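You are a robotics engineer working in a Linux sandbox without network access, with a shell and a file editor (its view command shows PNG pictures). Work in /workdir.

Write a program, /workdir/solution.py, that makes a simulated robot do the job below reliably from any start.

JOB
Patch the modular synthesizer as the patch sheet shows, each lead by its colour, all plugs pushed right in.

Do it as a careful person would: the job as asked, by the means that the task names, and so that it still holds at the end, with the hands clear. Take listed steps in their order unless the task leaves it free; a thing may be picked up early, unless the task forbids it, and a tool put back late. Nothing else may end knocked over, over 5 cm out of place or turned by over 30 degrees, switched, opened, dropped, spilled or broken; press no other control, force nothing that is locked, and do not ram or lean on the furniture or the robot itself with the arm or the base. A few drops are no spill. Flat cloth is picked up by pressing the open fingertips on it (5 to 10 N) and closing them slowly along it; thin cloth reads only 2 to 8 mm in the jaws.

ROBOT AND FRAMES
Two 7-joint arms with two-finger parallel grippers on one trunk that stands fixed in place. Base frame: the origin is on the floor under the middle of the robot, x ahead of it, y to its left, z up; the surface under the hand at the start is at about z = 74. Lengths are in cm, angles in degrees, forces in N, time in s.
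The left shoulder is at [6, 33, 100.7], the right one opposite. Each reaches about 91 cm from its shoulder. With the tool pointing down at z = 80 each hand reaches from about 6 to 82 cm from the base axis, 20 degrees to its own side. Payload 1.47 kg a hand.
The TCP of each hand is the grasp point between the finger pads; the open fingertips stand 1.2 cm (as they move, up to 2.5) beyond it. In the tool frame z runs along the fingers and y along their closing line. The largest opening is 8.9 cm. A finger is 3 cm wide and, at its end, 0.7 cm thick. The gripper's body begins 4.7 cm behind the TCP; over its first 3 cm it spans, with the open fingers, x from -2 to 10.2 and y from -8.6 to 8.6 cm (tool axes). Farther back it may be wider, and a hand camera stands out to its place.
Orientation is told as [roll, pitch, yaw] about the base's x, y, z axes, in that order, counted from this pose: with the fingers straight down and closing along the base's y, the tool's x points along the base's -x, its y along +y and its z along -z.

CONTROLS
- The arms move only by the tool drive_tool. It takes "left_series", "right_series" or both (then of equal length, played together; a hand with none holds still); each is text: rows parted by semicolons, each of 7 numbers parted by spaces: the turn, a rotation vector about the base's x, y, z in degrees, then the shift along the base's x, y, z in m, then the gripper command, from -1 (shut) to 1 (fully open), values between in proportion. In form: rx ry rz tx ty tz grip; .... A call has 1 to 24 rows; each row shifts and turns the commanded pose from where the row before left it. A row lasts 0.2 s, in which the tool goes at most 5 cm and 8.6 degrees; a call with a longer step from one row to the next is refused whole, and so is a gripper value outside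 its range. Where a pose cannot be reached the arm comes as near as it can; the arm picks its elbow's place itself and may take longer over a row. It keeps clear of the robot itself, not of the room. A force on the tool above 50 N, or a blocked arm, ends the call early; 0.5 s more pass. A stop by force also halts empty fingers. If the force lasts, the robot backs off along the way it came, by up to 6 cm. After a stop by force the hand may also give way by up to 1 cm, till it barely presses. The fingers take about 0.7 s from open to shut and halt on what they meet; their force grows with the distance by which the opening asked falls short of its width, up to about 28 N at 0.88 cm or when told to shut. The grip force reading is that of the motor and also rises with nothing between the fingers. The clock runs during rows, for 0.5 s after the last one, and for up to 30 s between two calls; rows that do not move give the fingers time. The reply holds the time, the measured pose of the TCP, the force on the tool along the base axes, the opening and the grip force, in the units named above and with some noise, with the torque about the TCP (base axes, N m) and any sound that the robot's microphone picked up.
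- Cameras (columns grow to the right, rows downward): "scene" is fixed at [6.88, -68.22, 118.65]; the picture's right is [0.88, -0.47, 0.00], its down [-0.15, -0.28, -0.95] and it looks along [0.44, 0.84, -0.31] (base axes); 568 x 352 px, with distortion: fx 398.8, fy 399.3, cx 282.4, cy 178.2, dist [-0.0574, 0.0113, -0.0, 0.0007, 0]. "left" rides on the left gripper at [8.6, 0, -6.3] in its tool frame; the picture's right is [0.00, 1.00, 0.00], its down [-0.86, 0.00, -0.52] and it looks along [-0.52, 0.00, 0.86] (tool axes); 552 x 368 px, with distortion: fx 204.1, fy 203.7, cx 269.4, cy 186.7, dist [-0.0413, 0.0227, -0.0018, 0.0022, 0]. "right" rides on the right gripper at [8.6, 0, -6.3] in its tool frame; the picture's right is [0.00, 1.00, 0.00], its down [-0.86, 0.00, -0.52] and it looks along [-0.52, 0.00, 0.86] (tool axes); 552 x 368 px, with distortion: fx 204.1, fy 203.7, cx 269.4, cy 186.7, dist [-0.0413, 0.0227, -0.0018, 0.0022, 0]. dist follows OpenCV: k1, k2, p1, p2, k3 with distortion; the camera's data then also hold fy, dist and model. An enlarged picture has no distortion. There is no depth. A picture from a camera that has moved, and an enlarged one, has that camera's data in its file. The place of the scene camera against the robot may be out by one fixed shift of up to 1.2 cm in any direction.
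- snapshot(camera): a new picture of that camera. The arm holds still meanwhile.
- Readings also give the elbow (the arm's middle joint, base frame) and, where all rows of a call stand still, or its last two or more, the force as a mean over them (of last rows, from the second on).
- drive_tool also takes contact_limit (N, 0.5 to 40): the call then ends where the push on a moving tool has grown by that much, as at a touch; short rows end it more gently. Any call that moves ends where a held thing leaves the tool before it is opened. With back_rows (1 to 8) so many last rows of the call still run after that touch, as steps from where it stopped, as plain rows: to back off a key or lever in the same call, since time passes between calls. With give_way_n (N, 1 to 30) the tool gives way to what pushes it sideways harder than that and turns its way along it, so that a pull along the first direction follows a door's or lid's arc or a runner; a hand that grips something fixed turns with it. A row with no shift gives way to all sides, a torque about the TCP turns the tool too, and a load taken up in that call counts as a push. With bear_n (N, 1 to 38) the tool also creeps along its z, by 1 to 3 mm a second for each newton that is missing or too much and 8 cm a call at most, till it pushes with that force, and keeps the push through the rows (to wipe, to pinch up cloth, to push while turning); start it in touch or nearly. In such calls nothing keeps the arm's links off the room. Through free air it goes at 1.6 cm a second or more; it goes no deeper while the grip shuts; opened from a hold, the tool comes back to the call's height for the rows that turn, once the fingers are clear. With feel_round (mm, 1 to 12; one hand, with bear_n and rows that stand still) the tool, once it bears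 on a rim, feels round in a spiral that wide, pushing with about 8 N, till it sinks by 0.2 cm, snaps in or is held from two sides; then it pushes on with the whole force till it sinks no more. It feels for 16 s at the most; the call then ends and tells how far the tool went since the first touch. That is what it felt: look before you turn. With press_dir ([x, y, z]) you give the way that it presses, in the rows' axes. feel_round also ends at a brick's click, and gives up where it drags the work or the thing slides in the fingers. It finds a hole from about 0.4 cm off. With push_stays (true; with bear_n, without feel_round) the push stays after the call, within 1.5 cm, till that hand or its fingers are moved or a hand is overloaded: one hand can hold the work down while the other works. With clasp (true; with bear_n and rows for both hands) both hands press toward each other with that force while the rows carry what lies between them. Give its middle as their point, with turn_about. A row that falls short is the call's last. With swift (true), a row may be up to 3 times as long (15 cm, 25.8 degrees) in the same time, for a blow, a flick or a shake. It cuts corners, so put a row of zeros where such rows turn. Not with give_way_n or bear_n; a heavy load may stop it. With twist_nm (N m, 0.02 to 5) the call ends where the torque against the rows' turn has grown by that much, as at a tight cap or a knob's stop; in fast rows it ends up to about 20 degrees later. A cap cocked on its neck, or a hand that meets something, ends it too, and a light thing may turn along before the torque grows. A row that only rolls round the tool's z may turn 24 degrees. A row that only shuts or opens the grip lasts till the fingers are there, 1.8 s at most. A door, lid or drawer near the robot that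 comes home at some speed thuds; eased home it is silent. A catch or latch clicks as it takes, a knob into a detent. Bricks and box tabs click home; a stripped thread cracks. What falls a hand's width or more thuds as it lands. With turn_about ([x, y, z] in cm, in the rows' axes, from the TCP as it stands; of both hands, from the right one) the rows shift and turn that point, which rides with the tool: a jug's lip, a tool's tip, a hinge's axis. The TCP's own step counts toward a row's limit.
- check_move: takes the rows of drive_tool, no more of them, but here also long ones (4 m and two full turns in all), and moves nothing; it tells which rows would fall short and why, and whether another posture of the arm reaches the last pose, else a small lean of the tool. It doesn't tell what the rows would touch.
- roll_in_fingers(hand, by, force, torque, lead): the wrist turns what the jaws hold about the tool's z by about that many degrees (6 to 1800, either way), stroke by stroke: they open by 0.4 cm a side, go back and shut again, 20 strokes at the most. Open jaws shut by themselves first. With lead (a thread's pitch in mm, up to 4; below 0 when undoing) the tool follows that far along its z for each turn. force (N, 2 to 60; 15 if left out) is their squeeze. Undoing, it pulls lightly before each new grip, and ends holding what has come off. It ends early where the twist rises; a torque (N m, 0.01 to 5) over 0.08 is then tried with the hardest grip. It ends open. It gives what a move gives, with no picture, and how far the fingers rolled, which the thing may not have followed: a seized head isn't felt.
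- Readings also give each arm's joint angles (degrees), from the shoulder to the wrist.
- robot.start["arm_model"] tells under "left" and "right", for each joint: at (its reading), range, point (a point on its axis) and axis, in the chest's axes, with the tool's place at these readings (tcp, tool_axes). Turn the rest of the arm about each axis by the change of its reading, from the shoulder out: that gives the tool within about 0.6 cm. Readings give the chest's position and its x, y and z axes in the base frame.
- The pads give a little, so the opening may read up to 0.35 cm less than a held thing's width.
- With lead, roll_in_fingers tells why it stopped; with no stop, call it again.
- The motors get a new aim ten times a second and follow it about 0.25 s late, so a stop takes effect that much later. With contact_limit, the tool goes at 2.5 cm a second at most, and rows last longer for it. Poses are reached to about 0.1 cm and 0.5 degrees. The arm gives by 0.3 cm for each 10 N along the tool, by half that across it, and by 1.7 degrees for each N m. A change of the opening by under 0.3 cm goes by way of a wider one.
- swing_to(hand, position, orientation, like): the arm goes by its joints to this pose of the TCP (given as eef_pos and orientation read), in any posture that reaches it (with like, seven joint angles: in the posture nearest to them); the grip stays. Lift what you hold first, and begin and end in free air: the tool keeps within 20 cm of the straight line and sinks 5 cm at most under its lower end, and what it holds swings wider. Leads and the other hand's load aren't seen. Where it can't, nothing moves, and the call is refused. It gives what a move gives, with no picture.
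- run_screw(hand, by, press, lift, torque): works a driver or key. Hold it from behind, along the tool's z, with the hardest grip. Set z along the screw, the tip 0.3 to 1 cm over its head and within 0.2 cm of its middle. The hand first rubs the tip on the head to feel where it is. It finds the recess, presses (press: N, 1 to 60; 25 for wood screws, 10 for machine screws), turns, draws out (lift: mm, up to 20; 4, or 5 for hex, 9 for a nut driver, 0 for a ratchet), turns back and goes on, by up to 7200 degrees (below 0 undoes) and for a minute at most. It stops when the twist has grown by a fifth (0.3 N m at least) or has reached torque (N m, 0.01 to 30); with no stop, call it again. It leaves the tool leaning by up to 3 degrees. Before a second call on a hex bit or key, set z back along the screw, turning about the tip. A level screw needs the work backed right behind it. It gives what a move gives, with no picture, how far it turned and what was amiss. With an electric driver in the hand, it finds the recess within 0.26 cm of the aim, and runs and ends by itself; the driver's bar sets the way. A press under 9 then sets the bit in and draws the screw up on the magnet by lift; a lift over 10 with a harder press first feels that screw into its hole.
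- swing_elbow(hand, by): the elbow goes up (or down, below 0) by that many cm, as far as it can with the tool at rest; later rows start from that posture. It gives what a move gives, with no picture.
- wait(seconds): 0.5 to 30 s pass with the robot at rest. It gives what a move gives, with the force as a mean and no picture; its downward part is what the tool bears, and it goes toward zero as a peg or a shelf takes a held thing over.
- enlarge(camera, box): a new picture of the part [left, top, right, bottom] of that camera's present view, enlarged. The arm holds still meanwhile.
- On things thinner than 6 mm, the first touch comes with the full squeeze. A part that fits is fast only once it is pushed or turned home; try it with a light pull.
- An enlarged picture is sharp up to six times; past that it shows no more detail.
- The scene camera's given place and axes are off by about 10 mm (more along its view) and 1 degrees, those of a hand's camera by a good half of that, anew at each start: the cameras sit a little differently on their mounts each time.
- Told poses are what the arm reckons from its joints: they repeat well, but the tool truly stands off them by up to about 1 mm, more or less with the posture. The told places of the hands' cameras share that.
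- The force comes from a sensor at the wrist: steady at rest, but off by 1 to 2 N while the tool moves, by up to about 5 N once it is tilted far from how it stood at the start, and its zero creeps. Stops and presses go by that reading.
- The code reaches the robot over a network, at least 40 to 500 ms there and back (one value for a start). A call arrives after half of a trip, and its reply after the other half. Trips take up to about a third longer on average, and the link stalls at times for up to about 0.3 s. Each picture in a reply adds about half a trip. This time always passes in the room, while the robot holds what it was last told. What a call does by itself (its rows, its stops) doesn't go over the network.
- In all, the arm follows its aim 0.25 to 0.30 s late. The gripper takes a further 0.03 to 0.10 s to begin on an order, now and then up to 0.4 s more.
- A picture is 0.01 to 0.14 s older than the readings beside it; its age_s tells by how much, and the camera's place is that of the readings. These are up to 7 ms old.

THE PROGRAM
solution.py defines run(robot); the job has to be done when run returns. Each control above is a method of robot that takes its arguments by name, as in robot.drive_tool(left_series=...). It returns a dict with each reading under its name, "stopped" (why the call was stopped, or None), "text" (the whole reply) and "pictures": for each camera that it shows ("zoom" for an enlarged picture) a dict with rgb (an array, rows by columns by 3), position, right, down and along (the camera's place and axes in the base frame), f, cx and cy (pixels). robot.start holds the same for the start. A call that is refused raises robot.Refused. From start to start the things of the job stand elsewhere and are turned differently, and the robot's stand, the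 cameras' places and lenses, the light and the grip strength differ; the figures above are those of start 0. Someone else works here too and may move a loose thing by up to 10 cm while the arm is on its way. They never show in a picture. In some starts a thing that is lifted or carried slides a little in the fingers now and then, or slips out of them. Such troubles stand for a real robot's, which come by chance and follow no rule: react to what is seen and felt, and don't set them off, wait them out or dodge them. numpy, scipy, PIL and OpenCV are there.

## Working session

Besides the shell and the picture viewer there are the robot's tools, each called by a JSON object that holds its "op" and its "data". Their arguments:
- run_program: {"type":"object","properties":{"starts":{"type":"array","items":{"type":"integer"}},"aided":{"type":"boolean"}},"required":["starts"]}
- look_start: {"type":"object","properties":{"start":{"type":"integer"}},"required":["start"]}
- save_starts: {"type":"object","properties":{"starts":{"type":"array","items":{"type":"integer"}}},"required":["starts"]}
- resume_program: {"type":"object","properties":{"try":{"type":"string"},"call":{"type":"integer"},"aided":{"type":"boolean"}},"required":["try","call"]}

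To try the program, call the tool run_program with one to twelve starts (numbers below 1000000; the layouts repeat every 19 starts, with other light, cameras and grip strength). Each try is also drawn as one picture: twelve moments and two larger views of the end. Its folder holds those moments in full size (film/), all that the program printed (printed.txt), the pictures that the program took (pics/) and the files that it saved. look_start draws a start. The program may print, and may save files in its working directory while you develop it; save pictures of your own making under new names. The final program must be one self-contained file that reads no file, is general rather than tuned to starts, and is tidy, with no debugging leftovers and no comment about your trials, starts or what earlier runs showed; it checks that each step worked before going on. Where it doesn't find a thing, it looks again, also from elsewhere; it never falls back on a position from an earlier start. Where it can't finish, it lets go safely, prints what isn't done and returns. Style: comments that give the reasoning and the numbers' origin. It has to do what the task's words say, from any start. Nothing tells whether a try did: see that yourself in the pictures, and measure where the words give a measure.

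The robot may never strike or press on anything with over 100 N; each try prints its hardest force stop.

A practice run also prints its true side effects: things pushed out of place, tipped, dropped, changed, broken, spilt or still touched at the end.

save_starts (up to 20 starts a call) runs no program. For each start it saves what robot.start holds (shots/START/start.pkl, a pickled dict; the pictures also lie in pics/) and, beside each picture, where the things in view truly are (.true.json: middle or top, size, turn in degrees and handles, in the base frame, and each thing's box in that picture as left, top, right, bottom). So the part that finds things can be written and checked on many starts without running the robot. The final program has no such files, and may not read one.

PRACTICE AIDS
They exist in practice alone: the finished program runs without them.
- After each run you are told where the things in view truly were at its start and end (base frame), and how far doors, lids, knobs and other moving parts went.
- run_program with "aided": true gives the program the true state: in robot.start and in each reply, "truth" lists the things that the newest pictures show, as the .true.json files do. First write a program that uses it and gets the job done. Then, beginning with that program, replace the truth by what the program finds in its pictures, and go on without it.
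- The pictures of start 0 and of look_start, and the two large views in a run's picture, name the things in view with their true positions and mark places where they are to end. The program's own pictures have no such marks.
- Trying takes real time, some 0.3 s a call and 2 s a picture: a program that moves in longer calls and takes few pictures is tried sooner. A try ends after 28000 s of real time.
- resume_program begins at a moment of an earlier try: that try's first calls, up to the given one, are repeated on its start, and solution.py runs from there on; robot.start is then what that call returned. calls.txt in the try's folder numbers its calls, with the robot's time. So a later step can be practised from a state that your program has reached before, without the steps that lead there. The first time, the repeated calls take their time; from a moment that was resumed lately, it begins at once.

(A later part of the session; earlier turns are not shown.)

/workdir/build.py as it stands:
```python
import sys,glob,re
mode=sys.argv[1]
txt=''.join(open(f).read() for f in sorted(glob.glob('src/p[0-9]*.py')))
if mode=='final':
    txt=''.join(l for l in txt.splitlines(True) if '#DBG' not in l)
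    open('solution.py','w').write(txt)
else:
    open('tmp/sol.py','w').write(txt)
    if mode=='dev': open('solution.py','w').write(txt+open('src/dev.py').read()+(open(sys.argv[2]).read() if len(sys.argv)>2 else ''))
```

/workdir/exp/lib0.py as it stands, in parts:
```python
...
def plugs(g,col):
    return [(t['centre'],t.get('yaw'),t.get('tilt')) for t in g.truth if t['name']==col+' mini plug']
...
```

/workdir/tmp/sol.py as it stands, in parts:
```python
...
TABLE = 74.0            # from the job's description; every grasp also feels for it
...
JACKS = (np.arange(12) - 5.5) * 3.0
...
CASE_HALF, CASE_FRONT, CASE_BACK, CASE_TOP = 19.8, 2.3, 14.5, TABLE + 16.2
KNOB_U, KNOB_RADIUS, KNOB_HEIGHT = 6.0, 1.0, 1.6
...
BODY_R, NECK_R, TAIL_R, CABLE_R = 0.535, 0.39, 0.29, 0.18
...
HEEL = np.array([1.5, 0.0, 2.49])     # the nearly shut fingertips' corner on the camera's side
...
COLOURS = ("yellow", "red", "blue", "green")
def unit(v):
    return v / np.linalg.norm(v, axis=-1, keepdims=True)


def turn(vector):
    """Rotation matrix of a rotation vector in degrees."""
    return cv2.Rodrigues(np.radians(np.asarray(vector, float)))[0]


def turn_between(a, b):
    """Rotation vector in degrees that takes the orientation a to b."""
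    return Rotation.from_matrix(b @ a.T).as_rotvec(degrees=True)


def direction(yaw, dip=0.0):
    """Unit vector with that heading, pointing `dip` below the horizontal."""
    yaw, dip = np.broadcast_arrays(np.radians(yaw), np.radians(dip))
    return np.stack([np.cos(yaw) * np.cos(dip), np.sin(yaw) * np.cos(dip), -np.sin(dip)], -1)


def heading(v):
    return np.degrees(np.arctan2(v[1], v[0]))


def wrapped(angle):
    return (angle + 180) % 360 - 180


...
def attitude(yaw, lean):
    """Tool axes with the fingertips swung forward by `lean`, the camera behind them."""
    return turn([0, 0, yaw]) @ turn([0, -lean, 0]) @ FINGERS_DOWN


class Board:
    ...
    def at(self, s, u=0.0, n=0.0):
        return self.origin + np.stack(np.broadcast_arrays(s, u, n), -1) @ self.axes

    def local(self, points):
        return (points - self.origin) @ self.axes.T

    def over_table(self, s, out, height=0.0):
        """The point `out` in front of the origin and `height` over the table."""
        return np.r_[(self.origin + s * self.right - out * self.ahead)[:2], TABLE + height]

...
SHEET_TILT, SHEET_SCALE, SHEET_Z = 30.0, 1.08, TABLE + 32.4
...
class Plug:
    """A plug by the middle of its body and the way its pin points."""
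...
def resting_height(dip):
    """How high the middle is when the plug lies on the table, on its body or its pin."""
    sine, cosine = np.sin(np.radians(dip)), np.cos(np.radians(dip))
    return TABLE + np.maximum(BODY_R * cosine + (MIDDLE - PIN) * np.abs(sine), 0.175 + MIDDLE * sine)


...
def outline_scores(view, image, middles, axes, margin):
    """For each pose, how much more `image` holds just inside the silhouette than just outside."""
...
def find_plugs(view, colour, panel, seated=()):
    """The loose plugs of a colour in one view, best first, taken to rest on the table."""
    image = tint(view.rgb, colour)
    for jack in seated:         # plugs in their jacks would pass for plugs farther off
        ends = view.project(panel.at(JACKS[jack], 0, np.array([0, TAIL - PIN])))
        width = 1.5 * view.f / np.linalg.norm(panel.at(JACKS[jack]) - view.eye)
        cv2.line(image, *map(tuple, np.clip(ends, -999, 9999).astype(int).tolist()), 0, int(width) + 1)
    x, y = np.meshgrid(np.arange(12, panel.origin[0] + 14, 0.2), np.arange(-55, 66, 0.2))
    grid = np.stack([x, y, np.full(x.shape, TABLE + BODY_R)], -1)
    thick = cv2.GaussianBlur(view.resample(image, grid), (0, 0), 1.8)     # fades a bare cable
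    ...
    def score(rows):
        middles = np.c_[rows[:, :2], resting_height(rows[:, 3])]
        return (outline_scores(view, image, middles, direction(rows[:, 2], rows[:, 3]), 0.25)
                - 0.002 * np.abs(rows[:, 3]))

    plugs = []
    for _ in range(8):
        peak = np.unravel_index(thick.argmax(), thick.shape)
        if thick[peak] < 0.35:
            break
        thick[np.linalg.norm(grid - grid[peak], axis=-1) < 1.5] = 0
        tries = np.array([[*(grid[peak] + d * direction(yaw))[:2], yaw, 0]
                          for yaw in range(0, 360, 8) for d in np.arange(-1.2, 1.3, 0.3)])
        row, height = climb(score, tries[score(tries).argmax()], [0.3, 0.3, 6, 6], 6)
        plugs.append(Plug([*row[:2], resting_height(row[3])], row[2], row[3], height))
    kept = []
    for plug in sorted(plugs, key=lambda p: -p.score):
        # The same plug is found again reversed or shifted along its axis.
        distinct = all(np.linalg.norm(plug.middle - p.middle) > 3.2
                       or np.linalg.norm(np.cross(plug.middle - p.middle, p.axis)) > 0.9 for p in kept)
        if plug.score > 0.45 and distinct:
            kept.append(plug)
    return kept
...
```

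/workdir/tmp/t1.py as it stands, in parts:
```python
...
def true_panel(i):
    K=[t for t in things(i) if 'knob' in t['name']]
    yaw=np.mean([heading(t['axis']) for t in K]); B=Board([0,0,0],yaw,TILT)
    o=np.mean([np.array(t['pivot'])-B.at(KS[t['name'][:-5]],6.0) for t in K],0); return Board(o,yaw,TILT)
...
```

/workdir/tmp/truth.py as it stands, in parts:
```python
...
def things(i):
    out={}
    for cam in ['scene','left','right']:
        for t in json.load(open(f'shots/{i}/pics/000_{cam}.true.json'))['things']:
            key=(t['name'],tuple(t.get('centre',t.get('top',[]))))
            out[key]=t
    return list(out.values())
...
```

```bash
cd /workdir; python3 - <<'E'
s=open('src/p4_plugs.py').read()
s=s.replace('''        middles = np.c_[rows[:, :2], resting_height(rows[:, 3])]
        return (outline_scores(view, image, middles, direction(rows[:, 2], rows[:, 3]), 0.25)
                - 0.002 * np.abs(rows[:, 3]))
''','''        middles = np.c_[rows[:, :2], np.full(len(rows), TABLE + BODY_R)]
        return outline_scores(view, image, middles, direction(rows[:, 2]), 0.25)
''')
s=s.replace('''[:2], yaw, 0]
''','''[:2], yaw]
''')
s=s.replace('''[0.3, 0.3, 6, 6], 6)
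        plugs.append(Plug([*row[:2], resting_height(row[3])], row[2], row[3], height))''','''[0.3, 0.3, 6], 6)
        plugs.append(Plug([*row[:2], TABLE + BODY_R], row[2], 0.0, height))''')
s=s.replace("taken to rest on the table.","taken to lie flat on the table.")
open('src/p4_plugs.py','w').write(s)
E
cat > src/p5_arm.py <<'E'


# ---------------------------------------------------------------------------- arms

# Corners of the hand with nearly shut fingers, in its tool frame: fingertips, linkage,
# body, the box on its back, and the camera.
HAND_CORNERS = np.array([(x, side * y, z) for side in (-1, 1) for x, y, z in (
    (1.5, 1.9, 2.5), (-1.5, 1.9, 2.5), (1.9, 5.9, -4.0), (-1.9, 5.9, -4.0), (-2.6, 4.0, -4.7),
    (-3.75, 5.2, -7.7), (3.75, 5.2, -7.7), (-6.3, 3.0, -8.7), (-6.3, 3.0, -13.2),
    (10.2, 2.5, -4.7), (10.2, 2.5, -9.0))])
LINK_RADIUS = 5.5
ELBOW_RANGE, LEAST_WRIST_BEND = (35.0, 168.0), 15.0     # beyond these the arm is nearly singular
AMPLE = 4.0             # a margin of so many cm needs no improving; 2 degrees count as 1 cm


class Room:
    """What the arms must keep off: the table, the synthesizer, the sheet and the left wall."""

    def __init__(self, panel, wall):
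        self.panel, self.wall = panel, wall

    def clearance(self, points):
        s, u, n = np.moveaxis(self.panel.local(points), -1, 0)
        out, z, beside = self.panel.out(points), points[..., 2], np.abs(s) - CASE_HALF
        case = np.max([beside, n - 0.3, out - CASE_FRONT, z - CASE_TOP], 0)
        knobs = np.max([beside, n - KNOB_HEIGHT, np.abs(u - KNOB_U) - KNOB_RADIUS], 0)
        # The riser stands right behind the case, and may stick out on either side.
        sheet = np.maximum(np.abs(s) - 34, out + 11 + np.tan(np.radians(SHEET_TILT))
                           * np.maximum(z - CASE_TOP, 0))
        return np.min([case, knobs, sheet, self.wall - points[..., 1]], 0)

    def hand_clearance(self, poses):
        """The least gap of the hand along a path; only its fingertips may reach the table."""
        corners = np.array([position + HAND_CORNERS @ axes.T for position, axes in poses])
        return min(self.clearance(corners).min(), corners[:, HAND_CORNERS[:, 2] < 0, 2].min() - TABLE)


def in_steps(poses, length=3.0, angle=8.0):
    """The straight path through the poses (position, axes), cut into short steps."""
    steps = [poses[0]]
    for (a, a_axes), (b, b_axes) in zip(poses, poses[1:]):
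        rotation = turn_between(a_axes, b_axes)
        count = int(max(np.linalg.norm(b - a) / length, np.linalg.norm(rotation) / angle)) + 1
        steps += [(a + (b - a) * k / count, turn(rotation * k / count) @ a_axes) for k in range(1, count + 1)]
    return steps


class Kinematics:
    """An arm's model, for many postures at once. The last joint works close to its stop when
    the camera trails the fingers, and at the stop the controller swings the elbow out by
    itself. So each task starts from a posture that is known to carry through all of it."""

    def __init__(self, start, side):
        self.model = {key: np.array(value, float) for key, value in start["arm_model"][side].items()}
        self.chest, self.chest_axes = np.array(start["chest position"]), np.array(start["chest axes"]).T

    def chain(self, joints):
        """The tool's position and axes, and a point and the axis of each joint."""
        model, count = self.model, len(joints)
        axes, shift = np.tile(self.chest_axes, (count, 1, 1)), np.tile(self.chest, (count, 1))
        pivots, hinges = [], []
        for k, angles in enumerate((joints - model["at"]).T):
            pivots.append(axes @ model["point"][k] + shift)
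            hinges.append(axes @ unit(model["axis"][k]))
            rotation = Rotation.from_rotvec(hinges[k] * angles[:, None], degrees=True)
            axes, shift = rotation.as_matrix() @ axes, rotation.apply(shift - pivots[k]) + pivots[k]
        return (axes @ model["tcp"] + shift, axes @ model["tool_axes"].T,
                np.stack(pivots, 1), np.stack(hinges, 1))

    def approach(self, joints, pose, rounds):
        """Reach a pose by the least turning of the joints, as the controller does.
        Returns the joints and the distance left."""
        for _ in range(rounds):
            position, axes, pivots, hinges = self.chain(joints)
            error = np.c_[pose[0] - position,
                          30 * Rotation.from_matrix(pose[1] @ axes.transpose(0, 2, 1)).as_rotvec()]
            jacobian = np.concatenate([np.cross(hinges, position[:, None] - pivots), 30 * hinges], 2)
            normal = jacobian.transpose(0, 2, 1) @ jacobian + 0.3 * np.eye(6)
            step = np.degrees(jacobian @ np.linalg.solve(normal, error[..., None]))[..., 0]
            joints = joints + step / np.maximum(np.abs(step).max(1, keepdims=True) / 20, 1)
        return joints, np.linalg.norm(error, axis=1)

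    def postures(self, joints, pose):
        """Postures for a pose, from the present one and from others with the elbow elsewhere."""
        azimuth = heading(pose[0] - self.model["point"][0]) * np.sign(self.model["axis"][0][2])
        a, b, c = np.random.default_rng(0).uniform(-1, 1, (3, 60))
        seeds = np.c_[azimuth + 90 * a, 40 * b, 70 * c - 70 * a, 0 * a + 95, 0 * a, 0 * a + 80, 0 * a]
        seeds[:, 6] = joints[6]
        found, left = self.approach(np.r_[[joints], seeds], pose, 24)
        return wrapped(found[left < 0.1])

    def links(self, joints):
        """Centres of balls of LINK_RADIUS that cover the arm from the elbow to the TCP."""
        position, _, pivots, hinges = self.chain(joints)
        elbow, wrist, flange = pivots[:, 3], pivots[:, 5], pivots[:, 6]
        balls = [flange, (flange + position) / 2, position]
        for side in (-1, 1):
            balls += [elbow + side * 6.5 * hinges[:, 3], wrist + side * 3 * hinges[:, 5],
                      (2 * elbow + wrist) / 3 + side * 4.5 * hinges[:, 3], (elbow + 2 * wrist) / 3]
        return np.stack(balls, 1)

    def margins(self, joints, room, other):
        """How far each posture is from a joint's stop, the room and the other arm's balls."""
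        low, high = self.model["range"].T
        angles = np.c_[joints - low, high - joints, joints[:, 3] - ELBOW_RANGE[0],
                       ELBOW_RANGE[1] - joints[:, 3], joints[:, 5] - LEAST_WRIST_BEND]
        balls = self.links(joints)
        apart = np.linalg.norm(balls[:, :, None] - other, axis=-1).min((1, 2)) - 2 * LINK_RADIUS - 3
        arm = np.delete(balls, [1, 2], 1)         # the hand is checked by its corners
        gaps = np.minimum(room.clearance(arm), arm[..., 2] - TABLE - 8).min(1) - LINK_RADIUS
        return np.min([angles.min(1) / 2, gaps, apart, np.full(len(joints), AMPLE)], 0)

    def follow(self, joints, poses, room, other):
        """The least margin of each posture while the tool runs through the poses."""
        least = np.full(len(joints), AMPLE)
        for pose in in_steps(poses):
            joints, left = self.approach(joints, pose, 3)
            least = np.minimum(least, np.where(left < 0.3, self.margins(joints, room, other), -99))
        return least

    def plan(self, joints, poses, room, other):
        """The best posture in which to begin the poses: (margin, joints)."""
        found = self.postures(joints, poses[0])
        if not len(found):
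            return -99.0, None
        least = self.follow(found, poses, room, other)
        # On the way there it must not come closer to anything than it is now.
        excuse = max(1 - self.margins(joints[None], room, other)[0], 0)
        for share in np.linspace(0.1, 0.9, 7):
            between = joints + share * (found - joints)
            least = np.minimum(least, self.margins(between, room, other) + excuse + 1)
        best = np.argmax(least - np.abs(found - joints).max(1) / 200)
        return least[best], found[best]
E
python3 build.py lib
cat > tmp/t3.py <<'E'
import sys,time,pickle; sys.path.insert(0,'tmp')
from sol import *; from truth import things; from t1 import true_panel
np.set_printoptions(precision=0,suppress=True,linewidth=170)
WALL=[64,58.7,49,49,53.6,48.8,54.3,64,59,64,58.7,48.9,59,48.9,48.9,54,53.5,48.5,58.5]
PATCH={'yellow':[1,5],'red':[3,4],'blue':[6,9],'green':[8,10]}
BACK=4.25
def grasp(p):
    R=attitude(p.yaw,24-p.dip); heel=p.tip-BACK*p.axis-BODY_R*direction(p.yaw,p.dip-90); return heel-R@HEEL,R
def path(p,T,j):
    g,R=grasp(p); tip=R.T@(p.tip-g); Ri=attitude(T.yaw,0); Rc=attitude(T.yaw,24)
    s,out=T.local(p.tip)[0],T.out(p.tip)
    P=[(g+[0,0,18],R),(g,R),(g+[0,0,7],R)]
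    lane=max(out,9)
    P+=[(T.over_table(s,lane,7.5)-R@tip,R),(T.over_table(JACKS[j],9,8.5)-Rc@tip,Rc),(T.at(JACKS[j],0,2)-Ri@tip,Ri),(T.at(JACKS[j],0,2)-Ri@tip+[-4,0,12],Ri)]
    return P
for i in range(19):
    d=pickle.load(open(f'shots/{i}/start.pkl','rb')); T=true_panel(i); room=Room(T,WALL[i])
    K={h:Kinematics(d,h) for h in('left','right')}; Q={h:np.array(d[h+'_joint angles']) for h in K}
    park={}
    for h,pose in(('left',(np.array([34,33,116.]),attitude(35,0))),('right',(np.array([34,-38,114.]),attitude(-35,0)))):
        m,q=K[h].plan(Q[h],[pose],room,np.zeros((1,3))); park[h]=q; print(i,'park',h,round(m,1),q,end='  ')
    print()
    for c in COLOURS:
        tr=sorted([x for x in things(i) if x['name']==c+' mini plug'],key=lambda x:-x['centre'][1]); s='   '+c[0]; t=time.time()
        for x,j in zip(tr,PATCH[c]):
            p=Plug(np.array(x['centre'])-0.2*direction(x['yaw']+90),x['yaw']+90,0); P=path(p,T,j)
            s+=f' | ({p.middle[0]:.0f},{p.middle[1]:.0f},{p.yaw:.0f}) hand {room.hand_clearance(in_steps(P)):.1f}'
            for h,o in(('left','right'),('right','left')):
                m,q=K[h].plan(park[h],P,room,K[o].links(park[o][None])[0]); s+=f' {h[0]} {m:.1f}'+('+' if q is not None and q[6]>0 else ' ')
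        print(s,round(time.time()-t,1))
E
python3 tmp/t3.py
```

```text
0 park left 4.0 [  52.  -43.  -28.  115.  -19.  104. -119.]  0 park right 4.0 [  11.  -36.  -13.  119.   -8.   96. -146.]  
   y | (48,46,24) hand 3.0 l -1.1  r -99.0  | (51,42,24) hand 1.5 l -0.2  r -99.0  0.3
   r | (41,17,9) hand 3.0 l -0.4  r 0.1  | (40,13,9) hand 3.0 l -0.2  r 2.5  0.3
   b | (39,3,-4) hand 3.0 l 3.0  r 3.0  | (40,-1,-4) hand 3.0 l 3.0  r 3.0  0.3
   g | (52,-19,-19) hand 3.0 l 3.0  r 3.0  | (49,-23,-18) hand 3.0 l 3.0  r 1.3  0.4
1 park left 4.0 [  31.  -37.  -18.  115.  -11.  100. -131.]  1 park right 4.0 [  34.  -42.  -26.  119.  -17.   99. -133.]  
   y | (46,39,28) hand 3.0 l -5.7  r -99.0  | (49,36,29) hand 3.0 l -2.8  r -99.0  0.3
   r | (46,26,-38) hand 3.1 l -6.0  r -99.0  | (43,24,-36) hand 3.0 l -6.9  r -4.6  0.3
   b | (42,-8,-7) hand 3.0 l 3.0  r 3.0  | (42,-13,-7) hand 3.0 l 3.0  r 3.0  0.3
   g | (37,-17,-10) hand 3.0 l 3.0  r 3.0  | (35,-21,-10) hand 3.0 l 3.0  r -0.8  0.3
2 park left 2.9 [ -48.  -42.   27.  115.   18.  103. -169.]  2 park right 4.0 [  58.  -51.  -35.  117.  -27.  106. -119.]  
   y | (56,29,-28) hand 3.0 l -8.2+ r -99.0  | (55,25,-28) hand 3.0 l -7.8  r -99.0  0.2
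   r | (45,2,13) hand 3.0 l 3.0  r 3.0  | (45,-2,13) hand 3.0 l 3.0  r 3.0  0.3
   b | (52,-9,0) hand 3.0 l 3.0  r 3.0  | (54,-13,0) hand 3.0 l 3.0  r 3.0  0.3
   g | (50,-24,-22) hand 3.0 l 3.0  r 3.0  | (48,-28,-21) hand 3.0 l 1.6  r 3.0  0.4
3 park left 1.6 [ -24.  -36.   14.  116.    9.  100. -156.]  3 park right 4.0 [  56.  -51.  -34.  117.  -27.  106. -120.]  
   y | (44,22,1) hand 3.0 l -5.7  r -0.1  | (45,17,1) hand 2.8 l -3.1  r 2.7  0.4
   r | (39,11,25) hand 3.0 l 3.0  r 3.0  | (40,7,25) hand 3.0 l 3.0  r 3.0  0.3
   b | (42,-20,7) hand 3.0 l 3.0  r 3.0  | (44,-24,7) hand 3.0 l 0.3  r 3.0  0.3
   g | (49,-29,1) hand 3.0 l -1.2  r 3.0  | (48,-33,1) hand 3.0 l -99.0  r 3.0  0.3
4 park left 4.0 [   8.  -35.   -5.  116.   -3.   99. -141.]  4 park right 4.0 [  35.  -42.  -26.  119.  -17.  100. -133.]  
   y | (55,28,12) hand 3.0 l -2.6  r -1.7  | (58,24,12) hand 3.0 l -0.5  r 3.0  0.4
   r | (52,13,29) hand 3.0 l 3.0  r 3.0  | (53,9,29) hand 3.0 l 3.0  r 3.0  0.3
   b | (53,-6,-21) hand 3.0 l 3.0  r 3.0  | (53,-11,-21) hand 3.0 l 3.0  r 3.0  0.3
   g | (48,-21,-27) hand 3.0 l 3.0  r 3.0  | (45,-24,-27) hand 3.0 l -99.0  r 3.0  0.3
5 park left 2.3 [ -51.  -43.   28.  115.   19.  104. -170.]  5 park right 4.0 [  50.  -48.  -32.  118.  -24.  104. -124.]  
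   y | (51,27,-25) hand 3.0 l -11.0  r -99.0  | (50,23,-25) hand 3.0 l -11.3  r -2.1  0.3
   r | (48,6,14) hand 3.0 l 3.0  r 3.0  | (48,1,14) hand 3.0 l 3.0  r 3.0  0.3
   b | (45,-6,-12) hand 3.0 l 3.0  r 3.0  | (45,-11,-12) hand 3.0 l 3.0  r 3.0  0.3
   g | (52,-33,-13) hand 3.0 l -99.0  r 3.0  | (50,-37,-13) hand 3.0 l -99.0  r 3.0  0.2
6 park left 4.0 [  18.  -35.  -10.  116.   -6.   99. -137.]  6 park right 4.0 [  38.  -43.  -28.  119.  -19.  100. -131.]  
   y | (53,37,-33) hand 3.0 l -4.2+ r -99.0  | (52,33,-33) hand 3.0 l -7.6+ r -99.0  0.2
   r | (46,17,-22) hand 3.0 l -7.5  r 2.2  | (43,13,-22) hand 3.0 l -8.5  r 3.0  0.3
   b | (43,-14,0) hand 3.0 l 3.0  r 3.0  | (44,-18,0) hand 3.0 l 3.0  r 3.0  0.3
   g | (56,-27,-18) hand -1.0 l 1.0  r -1.6  | (54,-31,-18) hand 1.8 l -5.2  r 2.7  0.3
7 park left 4.0 [-104.  -70.   34.  110.   42.  129.  153.]  7 park right 4.0 [  10.  -36.  -13.  119.   -8.   96. -146.]  
   y | (43,44,-17) hand 3.0 l 3.0+ r -99.0  | (43,39,-17) hand 3.0 l 3.0+ r -99.0  0.2
   r | (47,31,-26) hand 3.0 l 3.0+ r -99.0  | (44,27,-26) hand 3.0 l 2.5+ r -99.0  0.2
   b | (39,8,-19) hand 3.0 l 1.9  r -6.9  | (39,4,-18) hand 3.0 l -2.1  r -4.1  0.3
   g | (55,-17,14) hand 1.2 l 3.0  r -0.3  | (55,-22,14) hand 3.0 l 3.0  r -4.1  0.4
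8 park left 4.0 [  32.  -38.  -19.  115.  -11.  101. -130.]  8 park right 4.0 [  39.  -43.  -28.  119.  -19.  100. -131.]  
   y | (60,38,7) hand 3.0 l -2.7  r -99.0  | (62,33,7) hand 3.0 l -0.4  r -99.0  0.2
   r | (47,20,-34) hand 3.0 l -5.5  r -0.5  | (44,17,-34) hand 3.0 l -5.2  r 0.6  0.3
   b | (48,3,8) hand 3.0 l 3.0  r 3.0  | (50,-1,8) hand 3.0 l 3.0  r 3.0  0.3
   g | (55,-25,-21) hand 3.0 l 3.0  r 0.7  | (53,-28,-21) hand 3.0 l 3.0  r 3.0  0.4
9 park left 4.0 [  37.  -39.  -21.  115.  -13.  101. -127.]  9 park right 4.0 [  21.  -38.  -19.  119.  -12.   97. -140.]  
   y | (39,39,32) hand 3.0 l 0.4  r -6.2  | (42,36,32) hand 3.0 l -0.2  r -6.1  0.4
   r | (42,30,15) hand 3.0 l -0.2  r -5.2  | (42,26,15) hand 3.0 l 0.5  r -2.3  0.4
   b | (36,4,-15) hand 3.0 l 3.0  r 3.0  | (36,-1,-15) hand 3.0 l 3.0  r 3.0  0.3
   g | (40,-13,-12) hand 3.0 l 3.0  r 3.0  | (38,-17,-12) hand 3.0 l 3.0  r 3.0  0.3
10 park left 4.0 [  19.  -36.  -12.  116.   -7.   99. -136.]  10 park right 4.0 [  21.  -38.  -19.  119.  -12.   97. -140.]  
   y | (45,30,2) hand 3.0 l -4.9  r -5.0  | (47,26,2) hand 3.0 l -5.7  r -2.3  0.3
   r | (50,11,8) hand 3.0 l 3.0  r 3.0  | (50,6,8) hand 3.0 l 3.0  r 3.0  0.3
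   b | (47,2,6) hand 3.0 l 3.0  r 3.0  | (49,-2,6) hand 3.0 l 3.0  r 3.0  0.3
   g | (51,-14,19) hand 3.0 l 3.0  r 3.0  | (51,-18,19) hand 3.0 l 3.0  r 3.0  0.3
11 park left 1.7 [ -25.  -36.   15.  116.    9.  100. -156.]  11 park right 4.0 [  45.  -45.  -31.  118.  -22.  102. -127.]  
   y | (54,26,29) hand 3.0 l -2.2  r 3.0  | (57,23,29) hand 2.5 l 3.0  r 3.0  0.4
   r | (49,7,-29) hand 3.0 l -3.9  r 3.0  | (46,4,-29) hand 3.0 l -4.8  r 3.0  0.3
   b | (49,-11,-13) hand 3.0 l 3.0  r 3.0  | (50,-15,-13) hand 3.0 l 3.0  r 3.0  0.3
   g | (62,-27,-13) hand -0.4 l -99.0  r -2.1  | (59,-31,-13) hand 3.0 l -99.0  r 2.9  0.2
12 park left 4.0 [  29.  -37.  -17.  115.  -10.  100. -131.]  12 park right 4.0 [  10.  -36.  -13.  119.   -8.   96. -146.]  
   y | (46,32,-27) hand 3.0 l -5.9  r -99.0  | (45,27,-27) hand 3.0 l -7.1  r -99.0  0.3
   r | (48,20,33) hand 3.0 l 2.7  r 3.0  | (49,16,33) hand 3.0 l 3.0  r 3.0  0.3
   b | (45,3,17) hand 3.0 l 3.0  r 3.0  | (47,-1,17) hand 3.0 l 3.0  r 3.0  0.3
   g | (58,-20,13) hand 3.0 l 3.0  r -0.8  | (57,-25,13) hand 3.0 l -99.0  r 0.9  0.4
13 park left 2.1 [ -29.  -37.   17.  115.   10.  100. -158.]  13 park right 4.0 [  55.  -50.  -34.  118.  -26.  105. -121.]  
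   y | (48,29,-31) hand 3.0 l -6.5+ r -99.0  | (47,25,-31) hand 3.0 l -10.5+ r -99.0  0.2
   r | (36,4,26) hand 3.0 l 3.0  r 3.0  | (36,-1,26) hand 3.0 l 3.0  r 3.0  0.3
   b | (34,-5,14) hand 3.1 l 3.1  r 3.1  | (36,-9,10) hand 3.0 l 3.0  r 3.0  0.3
   g | (48,-27,-34) hand 2.7 l 3.0  r 3.0  | (44,-30,-34) hand 3.0 l -0.4  r 3.0  0.4
14 park left 2.0 [ -30.  -37.   17.  115.   11.  100. -159.]  14 park right 4.0 [  50.  -48.  -32.  118.  -24.  104. -124.]  
   y | (41,20,36) hand 3.0 l -1.2  r 3.0  | (44,17,36) hand 3.0 l 3.0  r 3.0  0.4
   r | (41,1,-9) hand 3.0 l 0.4  r 3.0  | (39,-3,-9) hand 3.0 l 2.5  r 3.0  0.3
   b | (42,-14,24) hand 3.0 l 3.0  r 3.0  | (45,-18,24) hand 3.0 l 3.0  r 3.0  0.4
   g | (41,-24,-19) hand 3.1 l 3.1  r 3.1  | (39,-27,-16) hand 3.0 l 0.3  r 0.9  0.4
15 park left 2.9 [ -23.  -36.   13.  116.    8.  100. -155.]  15 park right 4.0 [  45.  -46.  -31.  118.  -22.  102. -127.]  
   y | (48,35,-13) hand 3.0 l -8.4  r -99.0  | (49,31,-13) hand 3.0 l -8.5  r -99.0  0.2
   r | (47,15,-24) hand 3.0 l -7.8  r 3.0  | (45,12,-24) hand 3.0 l -6.6  r 3.0  0.4
   b | (43,-8,-32) hand 3.0 l 3.0  r 3.0  | (42,-13,-32) hand 3.0 l 3.0  r 3.0  0.4
   g | (46,-24,37) hand 3.0 l -99.0  r 3.0  | (48,-28,37) hand 3.0 l -99.0  r 3.0  0.2
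16 park left 3.9 [ -23.  -36.   14.  116.    8.  100. -156.]  16 park right 4.0 [  35.  -42.  -26.  119.  -17.  100. -133.]  
   y | (42,30,-12) hand 3.0 l -11.1  r -6.3  | (42,25,-12) hand 3.0 l -11.8  r -4.2  0.4
   r | (42,11,-16) hand 3.0 l -5.2  r 3.0  | (39,7,-16) hand 3.0 l -3.2  r 3.0  0.4
   b | (40,-4,-21) hand 3.0 l 3.0  r 3.0  | (40,-8,-21) hand 3.0 l 3.0  r 2.7  0.3
   g | (45,-27,-23) hand 3.0 l 1.3  r 3.0  | (42,-31,-23) hand 3.0 l -2.5  r 3.0  0.4
17 park left 1.8 [ -36.  -38.   21.  115.   13.  101. -162.]  17 park right 4.0 [  50.  -48.  -32.  118.  -24.  104. -124.]  
   y | (52,27,-27) hand 3.0 l -10.5  r -99.0  | (51,23,-27) hand 3.0 l -11.1  r -4.3  0.6
   r | (34,9,-9) hand 3.0 l -4.4  r 3.0  | (32,5,-9) hand 3.0 l -0.6  r 3.0  0.4
   b | (37,-12,-28) hand 3.0 l 3.0  r 3.0  | (36,-17,-28) hand 3.0 l 3.0  r 3.0  0.4
   g | (50,-35,-25) hand 1.7 l -99.0  r -2.9  | (47,-38,-25) hand 3.0 l -99.0  r -3.4  0.2
18 park left 2.9 [ -23.  -36.   14.  116.    8.  100. -156.]  18 park right 4.0 [  19.  -38.  -18.  119.  -11.   97. -141.]  
   y | (46,32,-30) hand 3.0 l -5.8+ r -99.0  | (44,28,-30) hand 3.0 l -6.5  r -99.0  0.2
   r | (41,10,6) hand 3.0 l 2.0  r 3.0  | (41,6,6) hand 3.0 l 3.0  r 3.0  0.4
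   b | (47,-2,-22) hand 3.0 l 3.0  r 3.0  | (46,-6,-22) hand 3.0 l 3.0  r 3.0  0.5
   g | (53,-24,11) hand 3.0 l 3.0  r 3.0  | (53,-29,11) hand 3.0 l -99.0  r 3.0  0.3
```

```bash
cd /workdir; cut -c1-230 runs/008_start6/printed.txt | head -40; cat runs/008_start6/calls.txt | head -30
```

```text
0 [53.3, -21.6, -27.9, 121.9, -10.2, 77.6, -150.7] [41.99, -19.98, 105.02] [-0.1, 0.0, 0.0] [4.09, -39.69, 129.7] 1.5  [340.0, -80.0]
20 [56.5, -22.4, -30.4, 122.1, -11.4, 77.6, -169.4] [41.99, -19.99, 105.01] [0.1, -0.1, 19.8] [4.3, -40.32, 129.5] 2.7  [360.0, -60.0]
35 [78.5, -30.1, -46.3, 121.3, -21.6, 81.1, -175.4] [41.96, -20.03, 105.05] [0.0, -0.1, 35.2] [7.38, -45.1, 127.91] 3.9  [360.0, -40.0]
50 [101.3, -47.1, -56.3, 119.2, -37.5, 91.5, -175.4] [41.98, -20.0, 104.99] [0.0, 0.3, 50.1] [14.08, -51.19, 122.82] 5.1  [360.0, -30.0]
65 [119.7, -69.7, -53.9, 116.6, -53.4, 109.5, -175.4] [41.99, -20.01, 105.06] [0.3, -0.4, 65.0] [22.8, -53.79, 113.8] 6.3  [360.0, -10.0]
80 [144.8, -95.1, -38.3, 113.3, -70.4, 138.9, -175.4] [41.99, -20.07, 105.07] [-0.4, 0.0, 79.8] [31.98, -47.41, 102.19] 7.5  [360.0, 0.0]
back [135.4, -86.8, -45.5, 114.1, -64.6, 128.0, -100.5] [41.99, -20.0, 105.04] [0.0, 0.1, 0.2] [29.29, -50.78, 106.01] 10.5  [320.0, -80.0]
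swing [43.6, -20.1, -20.0, 122.2, -6.9, 77.0, -153.7] [41.96, -19.98, 104.95] [0.0, 0.1, 0.0] [3.3, -37.99, 129.9] 13.1  None
swing [47.6, -20.7, -23.3, 122.1, -8.2, 77.2, -152.4] [41.95, -19.99, 104.99] [0.0, 0.1, -0.1] [3.61, -38.7, 129.81] 14.0  None
swing [-24.5, -24.3, 36.3, 121.9, 14.5, 78.3, -173.7] [42.03, -20.03, 105.0] [0.1, -0.1, 0.1] [-0.2, -26.8, 129.11] 16.2  None
flip [17.5, -18.9, 2.0, 122.4, 0.7, 76.3, 19.4] [41.98, -19.95, 104.97] [-0.1, 0.1, 179.9] [1.59, -34.2, 130.1] 20.8  None
sheet [44.2, -32.2, -1.4, 147.0, -49.6, 40.1, -105.4] [41.97, -10.0, 104.93] [-0.1, -45.1, 0.3] [-1.9, -40.89, 128.29] 24.0  None
clock: 24.0
left_eef_pos: [35.46, 16.64, 116.94]
left_orientation: [0.0, 0.0, 0.1]
left_wrist_force: [-0.2, -0.1, 0.1]
left_wrist_torque: [0.01, -0.04, -0.02]
left_opening: 8.89
left_finger_force: 0.1
left_joint angles: [45.9, -24.3, -11.8, 106.3, -4.9, 97.5, -145.5]
left_elbow: [1.6, 39.01, 129.49]
right_eef_pos: [41.97, -10.0, 104.93]
right_orientation: [-0.1, -45.1, 0.3]
right_wrist_force: [-0.2, 0.2, -0.2]
right_wrist_torque: [0.03, -0.07, -0.01]
right_opening: 8.89
right_finger_force: 0.0
right_joint angles: [44.2, -32.2, -1.4, 147.0, -49.6, 40.1, -105.4]
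right_elbow: [-1.9, -40.89, 128.29]
chest position: [0.0, 0.02, 100.71]
chest axes: [[1.0, 0.0, 0.0], [0.0, 1.0, 0.0], [0.0, 0.0, 1.0]]
1 0.1 s enlarge
2 1.5 s drive_tool
3 2.7 s drive_tool
4 3.9 s drive_tool
5 5.1 s drive_tool
6 6.3 s drive_tool
7 7.5 s drive_tool
8 10.5 s drive_tool
9 13.1 s swing_to
10 14.0 s swing_to
11 16.2 s swing_to
12 20.8 s swing_to
13 24.0 s swing_to
14 24.0 s snapshot
15 24.1 s enlarge
```

```bash
cd /workdir; python3 - <<'E'
s=open('src/p5_arm.py').read()
old=s[s.index('    def approach(self'):s.index('    def postures(')]
new='''    def approach(self, joints, pose, rounds, stop=np.inf):
        """Reach a pose by the least turning of the joints, as the controller does; where the
        last joint is at `stop`, the others make up for it. Returns the joints and the miss."""
        def turning(jacobian):
            normal = jacobian.transpose(0, 2, 1) @ jacobian + 0.3 * np.eye(6)
            return np.degrees(jacobian @ np.linalg.solve(normal, error[..., None]))[..., 0]

        for _ in range(rounds):
            position, axes, pivots, hinges = self.chain(joints)
            error = np.c_[pose[0] - position,
                          30 * Rotation.from_matrix(pose[1] @ axes.transpose(0, 2, 1)).as_rotvec()]
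            jacobian = np.concatenate([np.cross(hinges, position[:, None] - pivots), 30 * hinges], 2)
            jacobian[np.abs(joints[:, 6] + turning(jacobian)[:, 6]) > stop, 6] = 0
            step = turning(jacobian)
            joints = joints + step / np.maximum(np.abs(step).max(1, keepdims=True) / 20, 1)
        return joints, np.linalg.norm(error, axis=1)

'''
s=s.replace(old,new)
s=s.replace("        return wrapped(found[left < 0.1])","        found = wrapped(found[left < 0.1])\n        return found[np.abs(found[:, 6]) < ROLL_STOP]")
s=s.replace("self.approach(joints, pose, 3)","self.approach(joints, pose, 4, ROLL_STOP)")
s=s.replace("np.c_[joints - low, high - joints, joints","np.c_[(joints - low)[:, :6], (high - joints)[:, :6], joints")
s=s.replace("AMPLE = 4.0 ","ROLL_STOP = 173.0       # the last joint's stop is at 175\nAMPLE = 4.0 ")
open('src/p5_arm.py','w').write(s)
E
python3 build.py lib; python3 tmp/t3.py | grep -v '^   b'
```

```text
0 park left 4.0 [  52.  -43.  -28.  115.  -19.  104. -119.]  0 park right 4.0 [  11.  -36.  -13.  119.   -8.   96. -146.]  
   y | (48,46,24) hand 3.0 l -1.1  r -99.0  | (51,42,24) hand 1.5 l -0.2  r -99.0  0.3
   r | (41,17,9) hand 3.0 l 0.6  r 0.1  | (40,13,9) hand 3.0 l 2.0  r 2.5  0.4
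   g | (52,-19,-19) hand 3.0 l 3.0  r 3.0  | (49,-23,-18) hand 3.0 l 3.0  r 1.3  0.5
1 park left 4.0 [  31.  -37.  -18.  115.  -11.  100. -131.]  1 park right 4.0 [  34.  -42.  -26.  119.  -17.   99. -133.]  
   y | (46,39,28) hand 3.0 l -5.7  r -99.0  | (49,36,29) hand 3.0 l -2.8  r -99.0  0.3
   r | (46,26,-38) hand 3.1 l -7.8  r -99.0  | (43,24,-36) hand 3.0 l -6.9  r -4.6  0.4
   g | (37,-17,-10) hand 3.0 l 3.0  r 3.0  | (35,-21,-10) hand 3.0 l 3.0  r -0.8  0.4
2 park left 4.0 [ 124.   44. -150.  114.   21.  105. -173.]  2 park right 4.0 [  58.  -51.  -35.  117.  -27.  106. -119.]  
   y | (56,29,-28) hand 3.0 l -7.5+ r -99.0  | (55,25,-28) hand 3.0 l -4.8+ r -99.0  0.3
   r | (45,2,13) hand 3.0 l 3.0  r 3.0  | (45,-2,13) hand 3.0 l 3.0  r 3.0  0.4
   g | (50,-24,-22) hand 3.0 l 3.0  r 3.0  | (48,-28,-21) hand 3.0 l 1.6  r 3.0  0.4
3 park left 3.3 [ 124.   44. -150.  114.   21.  105. -173.]  3 park right 4.0 [  56.  -51.  -34.  117.  -27.  106. -120.]  
   y | (44,22,1) hand 3.0 l -5.6  r -0.1  | (45,17,1) hand 2.8 l -3.1  r 2.7  0.5
   r | (39,11,25) hand 3.0 l 3.0  r 3.0  | (40,7,25) hand 3.0 l 3.0  r 3.0  0.4
   g | (49,-29,1) hand 3.0 l -1.2  r 3.0  | (48,-33,1) hand 3.0 l -99.0  r 3.0  0.3
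4 park left 4.0 [   8.  -35.   -5.  116.   -3.   99. -141.]  4 park right 4.0 [  35.  -42.  -26.  119.  -17.  100. -133.]  
   y | (55,28,12) hand 3.0 l -2.6  r -1.7  | (58,24,12) hand 3.0 l -0.3  r 3.0  0.5
   r | (52,13,29) hand 3.0 l 3.0  r 3.0  | (53,9,29) hand 3.0 l 3.0  r 3.0  0.4
   g | (48,-21,-27) hand 3.0 l 3.0  r 3.0  | (45,-24,-27) hand 3.0 l -99.0  r 3.0  0.4
5 park left 4.0 [ 124.   44. -150.  114.   21.  105. -173.]  5 park right 4.0 [  50.  -48.  -32.  118.  -24.  104. -124.]  
   y | (51,27,-25) hand 3.0 l -5.5+ r -99.0  | (50,23,-25) hand 3.0 l -11.3  r -2.1  0.3
   r | (48,6,14) hand 3.0 l 3.0  r 3.0  | (48,1,14) hand 3.0 l 3.0  r 3.0  0.4
   g | (52,-33,-13) hand 3.0 l -99.0  r 3.0  | (50,-37,-13) hand 3.0 l -99.0  r 3.0  0.3
6 park left 4.0 [  18.  -35.  -10.  116.   -6.   99. -137.]  6 park right 4.0 [  38.  -43.  -28.  119.  -19.  100. -131.]  
   y | (53,37,-33) hand 3.0 l -2.3+ r -99.0  | (52,33,-33) hand 3.0 l -99.0+ r -99.0  0.3
   r | (46,17,-22) hand 3.0 l -7.2  r 2.2  | (43,13,-22) hand 3.0 l -6.7  r 3.0  0.4
   g | (56,-27,-18) hand -1.0 l 1.0  r 1.0  | (54,-31,-18) hand 1.8 l -5.2  r 2.7  0.4
7 park left 4.0 [-104.  -70.   34.  110.   42.  129.  153.]  7 park right 4.0 [  10.  -36.  -13.  119.   -8.   96. -146.]  
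   y | (43,44,-17) hand 3.0 l 3.0+ r -99.0  | (43,39,-17) hand 3.0 l 3.0+ r -99.0  0.3
   r | (47,31,-26) hand 3.0 l 3.0+ r -99.0  | (44,27,-26) hand 3.0 l 2.5+ r -99.0  0.2
   g | (55,-17,14) hand 1.2 l 3.0  r -0.3  | (55,-22,14) hand 3.0 l 3.0  r 3.0  0.5
8 park left 4.0 [  32.  -38.  -19.  115.  -11.  101. -130.]  8 park right 4.0 [  39.  -43.  -28.  119.  -19.  100. -131.]  
   y | (60,38,7) hand 3.0 l -1.1  r -99.0  | (62,33,7) hand 3.0 l -0.4  r -99.0  0.2
   r | (47,20,-34) hand 3.0 l -4.4  r -0.5  | (44,17,-34) hand 3.0 l -4.9  r 0.6  0.4
   g | (55,-25,-21) hand 3.0 l 3.0  r 0.7  | (53,-28,-21) hand 3.0 l 3.0  r 3.0  0.5
9 park left 4.0 [  37.  -39.  -21.  115.  -13.  101. -127.]  9 park right 4.0 [  21.  -38.  -19.  119.  -12.   97. -140.]  
   y | (39,39,32) hand 3.0 l 0.4  r -6.2  | (42,36,32) hand 3.0 l 1.3  r -6.1  0.4
   r | (42,30,15) hand 3.0 l 0.5  r -5.2  | (42,26,15) hand 3.0 l 0.5  r -2.3  0.4
   g | (40,-13,-12) hand 3.0 l 3.0  r 3.0  | (38,-17,-12) hand 3.0 l 3.0  r 3.0  0.4
10 park left 4.0 [  19.  -36.  -12.  116.   -7.   99. -136.]  10 park right 4.0 [  21.  -38.  -19.  119.  -12.   97. -140.]  
   y | (45,30,2) hand 3.0 l -4.9  r -5.0  | (47,26,2) hand 3.0 l -5.7  r -2.3  0.5
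   r | (50,11,8) hand 3.0 l 3.0  r 3.0  | (50,6,8) hand 3.0 l 3.0  r 3.0  0.4
   g | (51,-14,19) hand 3.0 l 3.0  r 3.0  | (51,-18,19) hand 3.0 l 3.0  r 3.0  0.4
11 park left 3.1 [ 126.   44. -151.  114.   20.  105. -172.]  11 park right 4.0 [  45.  -45.  -31.  118.  -22.  102. -127.]  
   y | (54,26,29) hand 3.0 l -2.5  r 3.0  | (57,23,29) hand 2.5 l 3.0  r 3.0  0.5
   r | (49,7,-29) hand 3.0 l -1.9+ r 3.0  | (46,4,-29) hand 3.0 l 1.3+ r 3.0  0.4
   g | (62,-27,-13) hand -0.4 l -99.0  r -0.2  | (59,-31,-13) hand 3.0 l -99.0  r 2.9  0.3
12 park left 4.0 [  29.  -37.  -17.  115.  -10.  100. -131.]  12 park right 4.0 [  10.  -36.  -13.  119.   -8.   96. -146.]  
   y | (46,32,-27) hand 3.0 l -4.6+ r -99.0  | (45,27,-27) hand 3.0 l -5.9  r -99.0  0.3
   r | (48,20,33) hand 3.0 l 2.7  r 3.0  | (49,16,33) hand 3.0 l 3.0  r 3.0  0.5
   g | (58,-20,13) hand 3.0 l 3.0  r -0.8  | (57,-25,13) hand 3.0 l -99.0  r 0.9  0.4
13 park left 3.4 [ 126.   44. -151.  115.   20.  105. -172.]  13 park right 4.0 [  55.  -50.  -34.  118.  -26.  105. -121.]  
   y | (48,29,-31) hand 3.0 l -3.6+ r -99.0  | (47,25,-31) hand 3.0 l -12.8  r -99.0  0.3
   r | (36,4,26) hand 3.0 l 3.0  r 3.0  | (36,-1,26) hand 3.0 l 3.0  r 3.0  0.5
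   g | (48,-27,-34) hand 2.7 l 3.0  r 3.0  | (44,-30,-34) hand 3.0 l -0.4  r 3.0  0.5
14 park left 2.7 [ 126.   44. -151.  114.   20.  105. -172.]  14 park right 4.0 [  50.  -48.  -32.  118.  -24.  104. -124.]  
   y | (41,20,36) hand 3.0 l -1.3  r 3.0  | (44,17,36) hand 3.0 l 3.0  r 3.0  0.6
   r | (41,1,-9) hand 3.0 l 0.3  r 3.0  | (39,-3,-9) hand 3.0 l 3.0  r 3.0  0.4
   g | (41,-24,-19) hand 3.1 l 3.1  r 3.1  | (39,-27,-16) hand 3.0 l 0.3  r 0.9  0.5
15 park left 4.0 [ 126.   44. -151.  114.   20.  105. -172.]  15 park right 4.0 [  45.  -46.  -31.  118.  -22.  102. -127.]  
   y | (48,35,-13) hand 3.0 l -5.5+ r -99.0  | (49,31,-13) hand 3.0 l -6.8+ r -99.0  0.3
   r | (47,15,-24) hand 3.0 l -13.4  r 3.0  | (45,12,-24) hand 3.0 l -6.1+ r 3.0  0.5
   g | (46,-24,37) hand 3.0 l -99.0  r 3.0  | (48,-28,37) hand 3.0 l -99.0  r 3.0  0.3
16 park left 3.9 [ -23.  -36.   14.  116.    8.  100. -156.]  16 park right 4.0 [  35.  -42.  -26.  119.  -17.  100. -133.]  
   y | (42,30,-12) hand 3.0 l -8.7+ r -6.3  | (42,25,-12) hand 3.0 l -11.8  r -4.2  0.5
   r | (42,11,-16) hand 3.0 l -5.2  r 3.0  | (39,7,-16) hand 3.0 l -3.2  r 3.0  0.4
   g | (45,-27,-23) hand 3.0 l 1.3  r 3.0  | (42,-31,-23) hand 3.0 l -2.5  r 3.0  0.6
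17 park left 3.4 [ 124.   44. -150.  114.   21.  105. -173.]  17 park right 4.0 [  50.  -48.  -32.  118.  -24.  104. -124.]  
   y | (52,27,-27) hand 3.0 l -4.2+ r -99.0  | (51,23,-27) hand 3.0 l -11.2  r -4.3  0.5
   r | (34,9,-9) hand 3.0 l -3.6  r 3.0  | (32,5,-9) hand 3.0 l -0.5  r 3.0  0.4
   g | (50,-35,-25) hand 1.7 l -99.0  r -2.9  | (47,-38,-25) hand 3.0 l -99.0  r -3.4  0.3
18 park left 4.0 [ 125.   44. -151.  114.   21.  105. -172.]  18 park right 4.0 [  19.  -38.  -18.  119.  -11.   97. -141.]  
   y | (46,32,-30) hand 3.0 l -4.4+ r -99.0  | (44,28,-30) hand 3.0 l -5.0+ r -99.0  0.3
   r | (41,10,6) hand 3.0 l 1.2  r 3.0  | (41,6,6) hand 3.0 l 3.0  r 3.0  0.4
   g | (53,-24,11) hand 3.0 l 3.0  r 3.0  | (53,-29,11) hand 3.0 l -99.0  r 3.0  0.3
```

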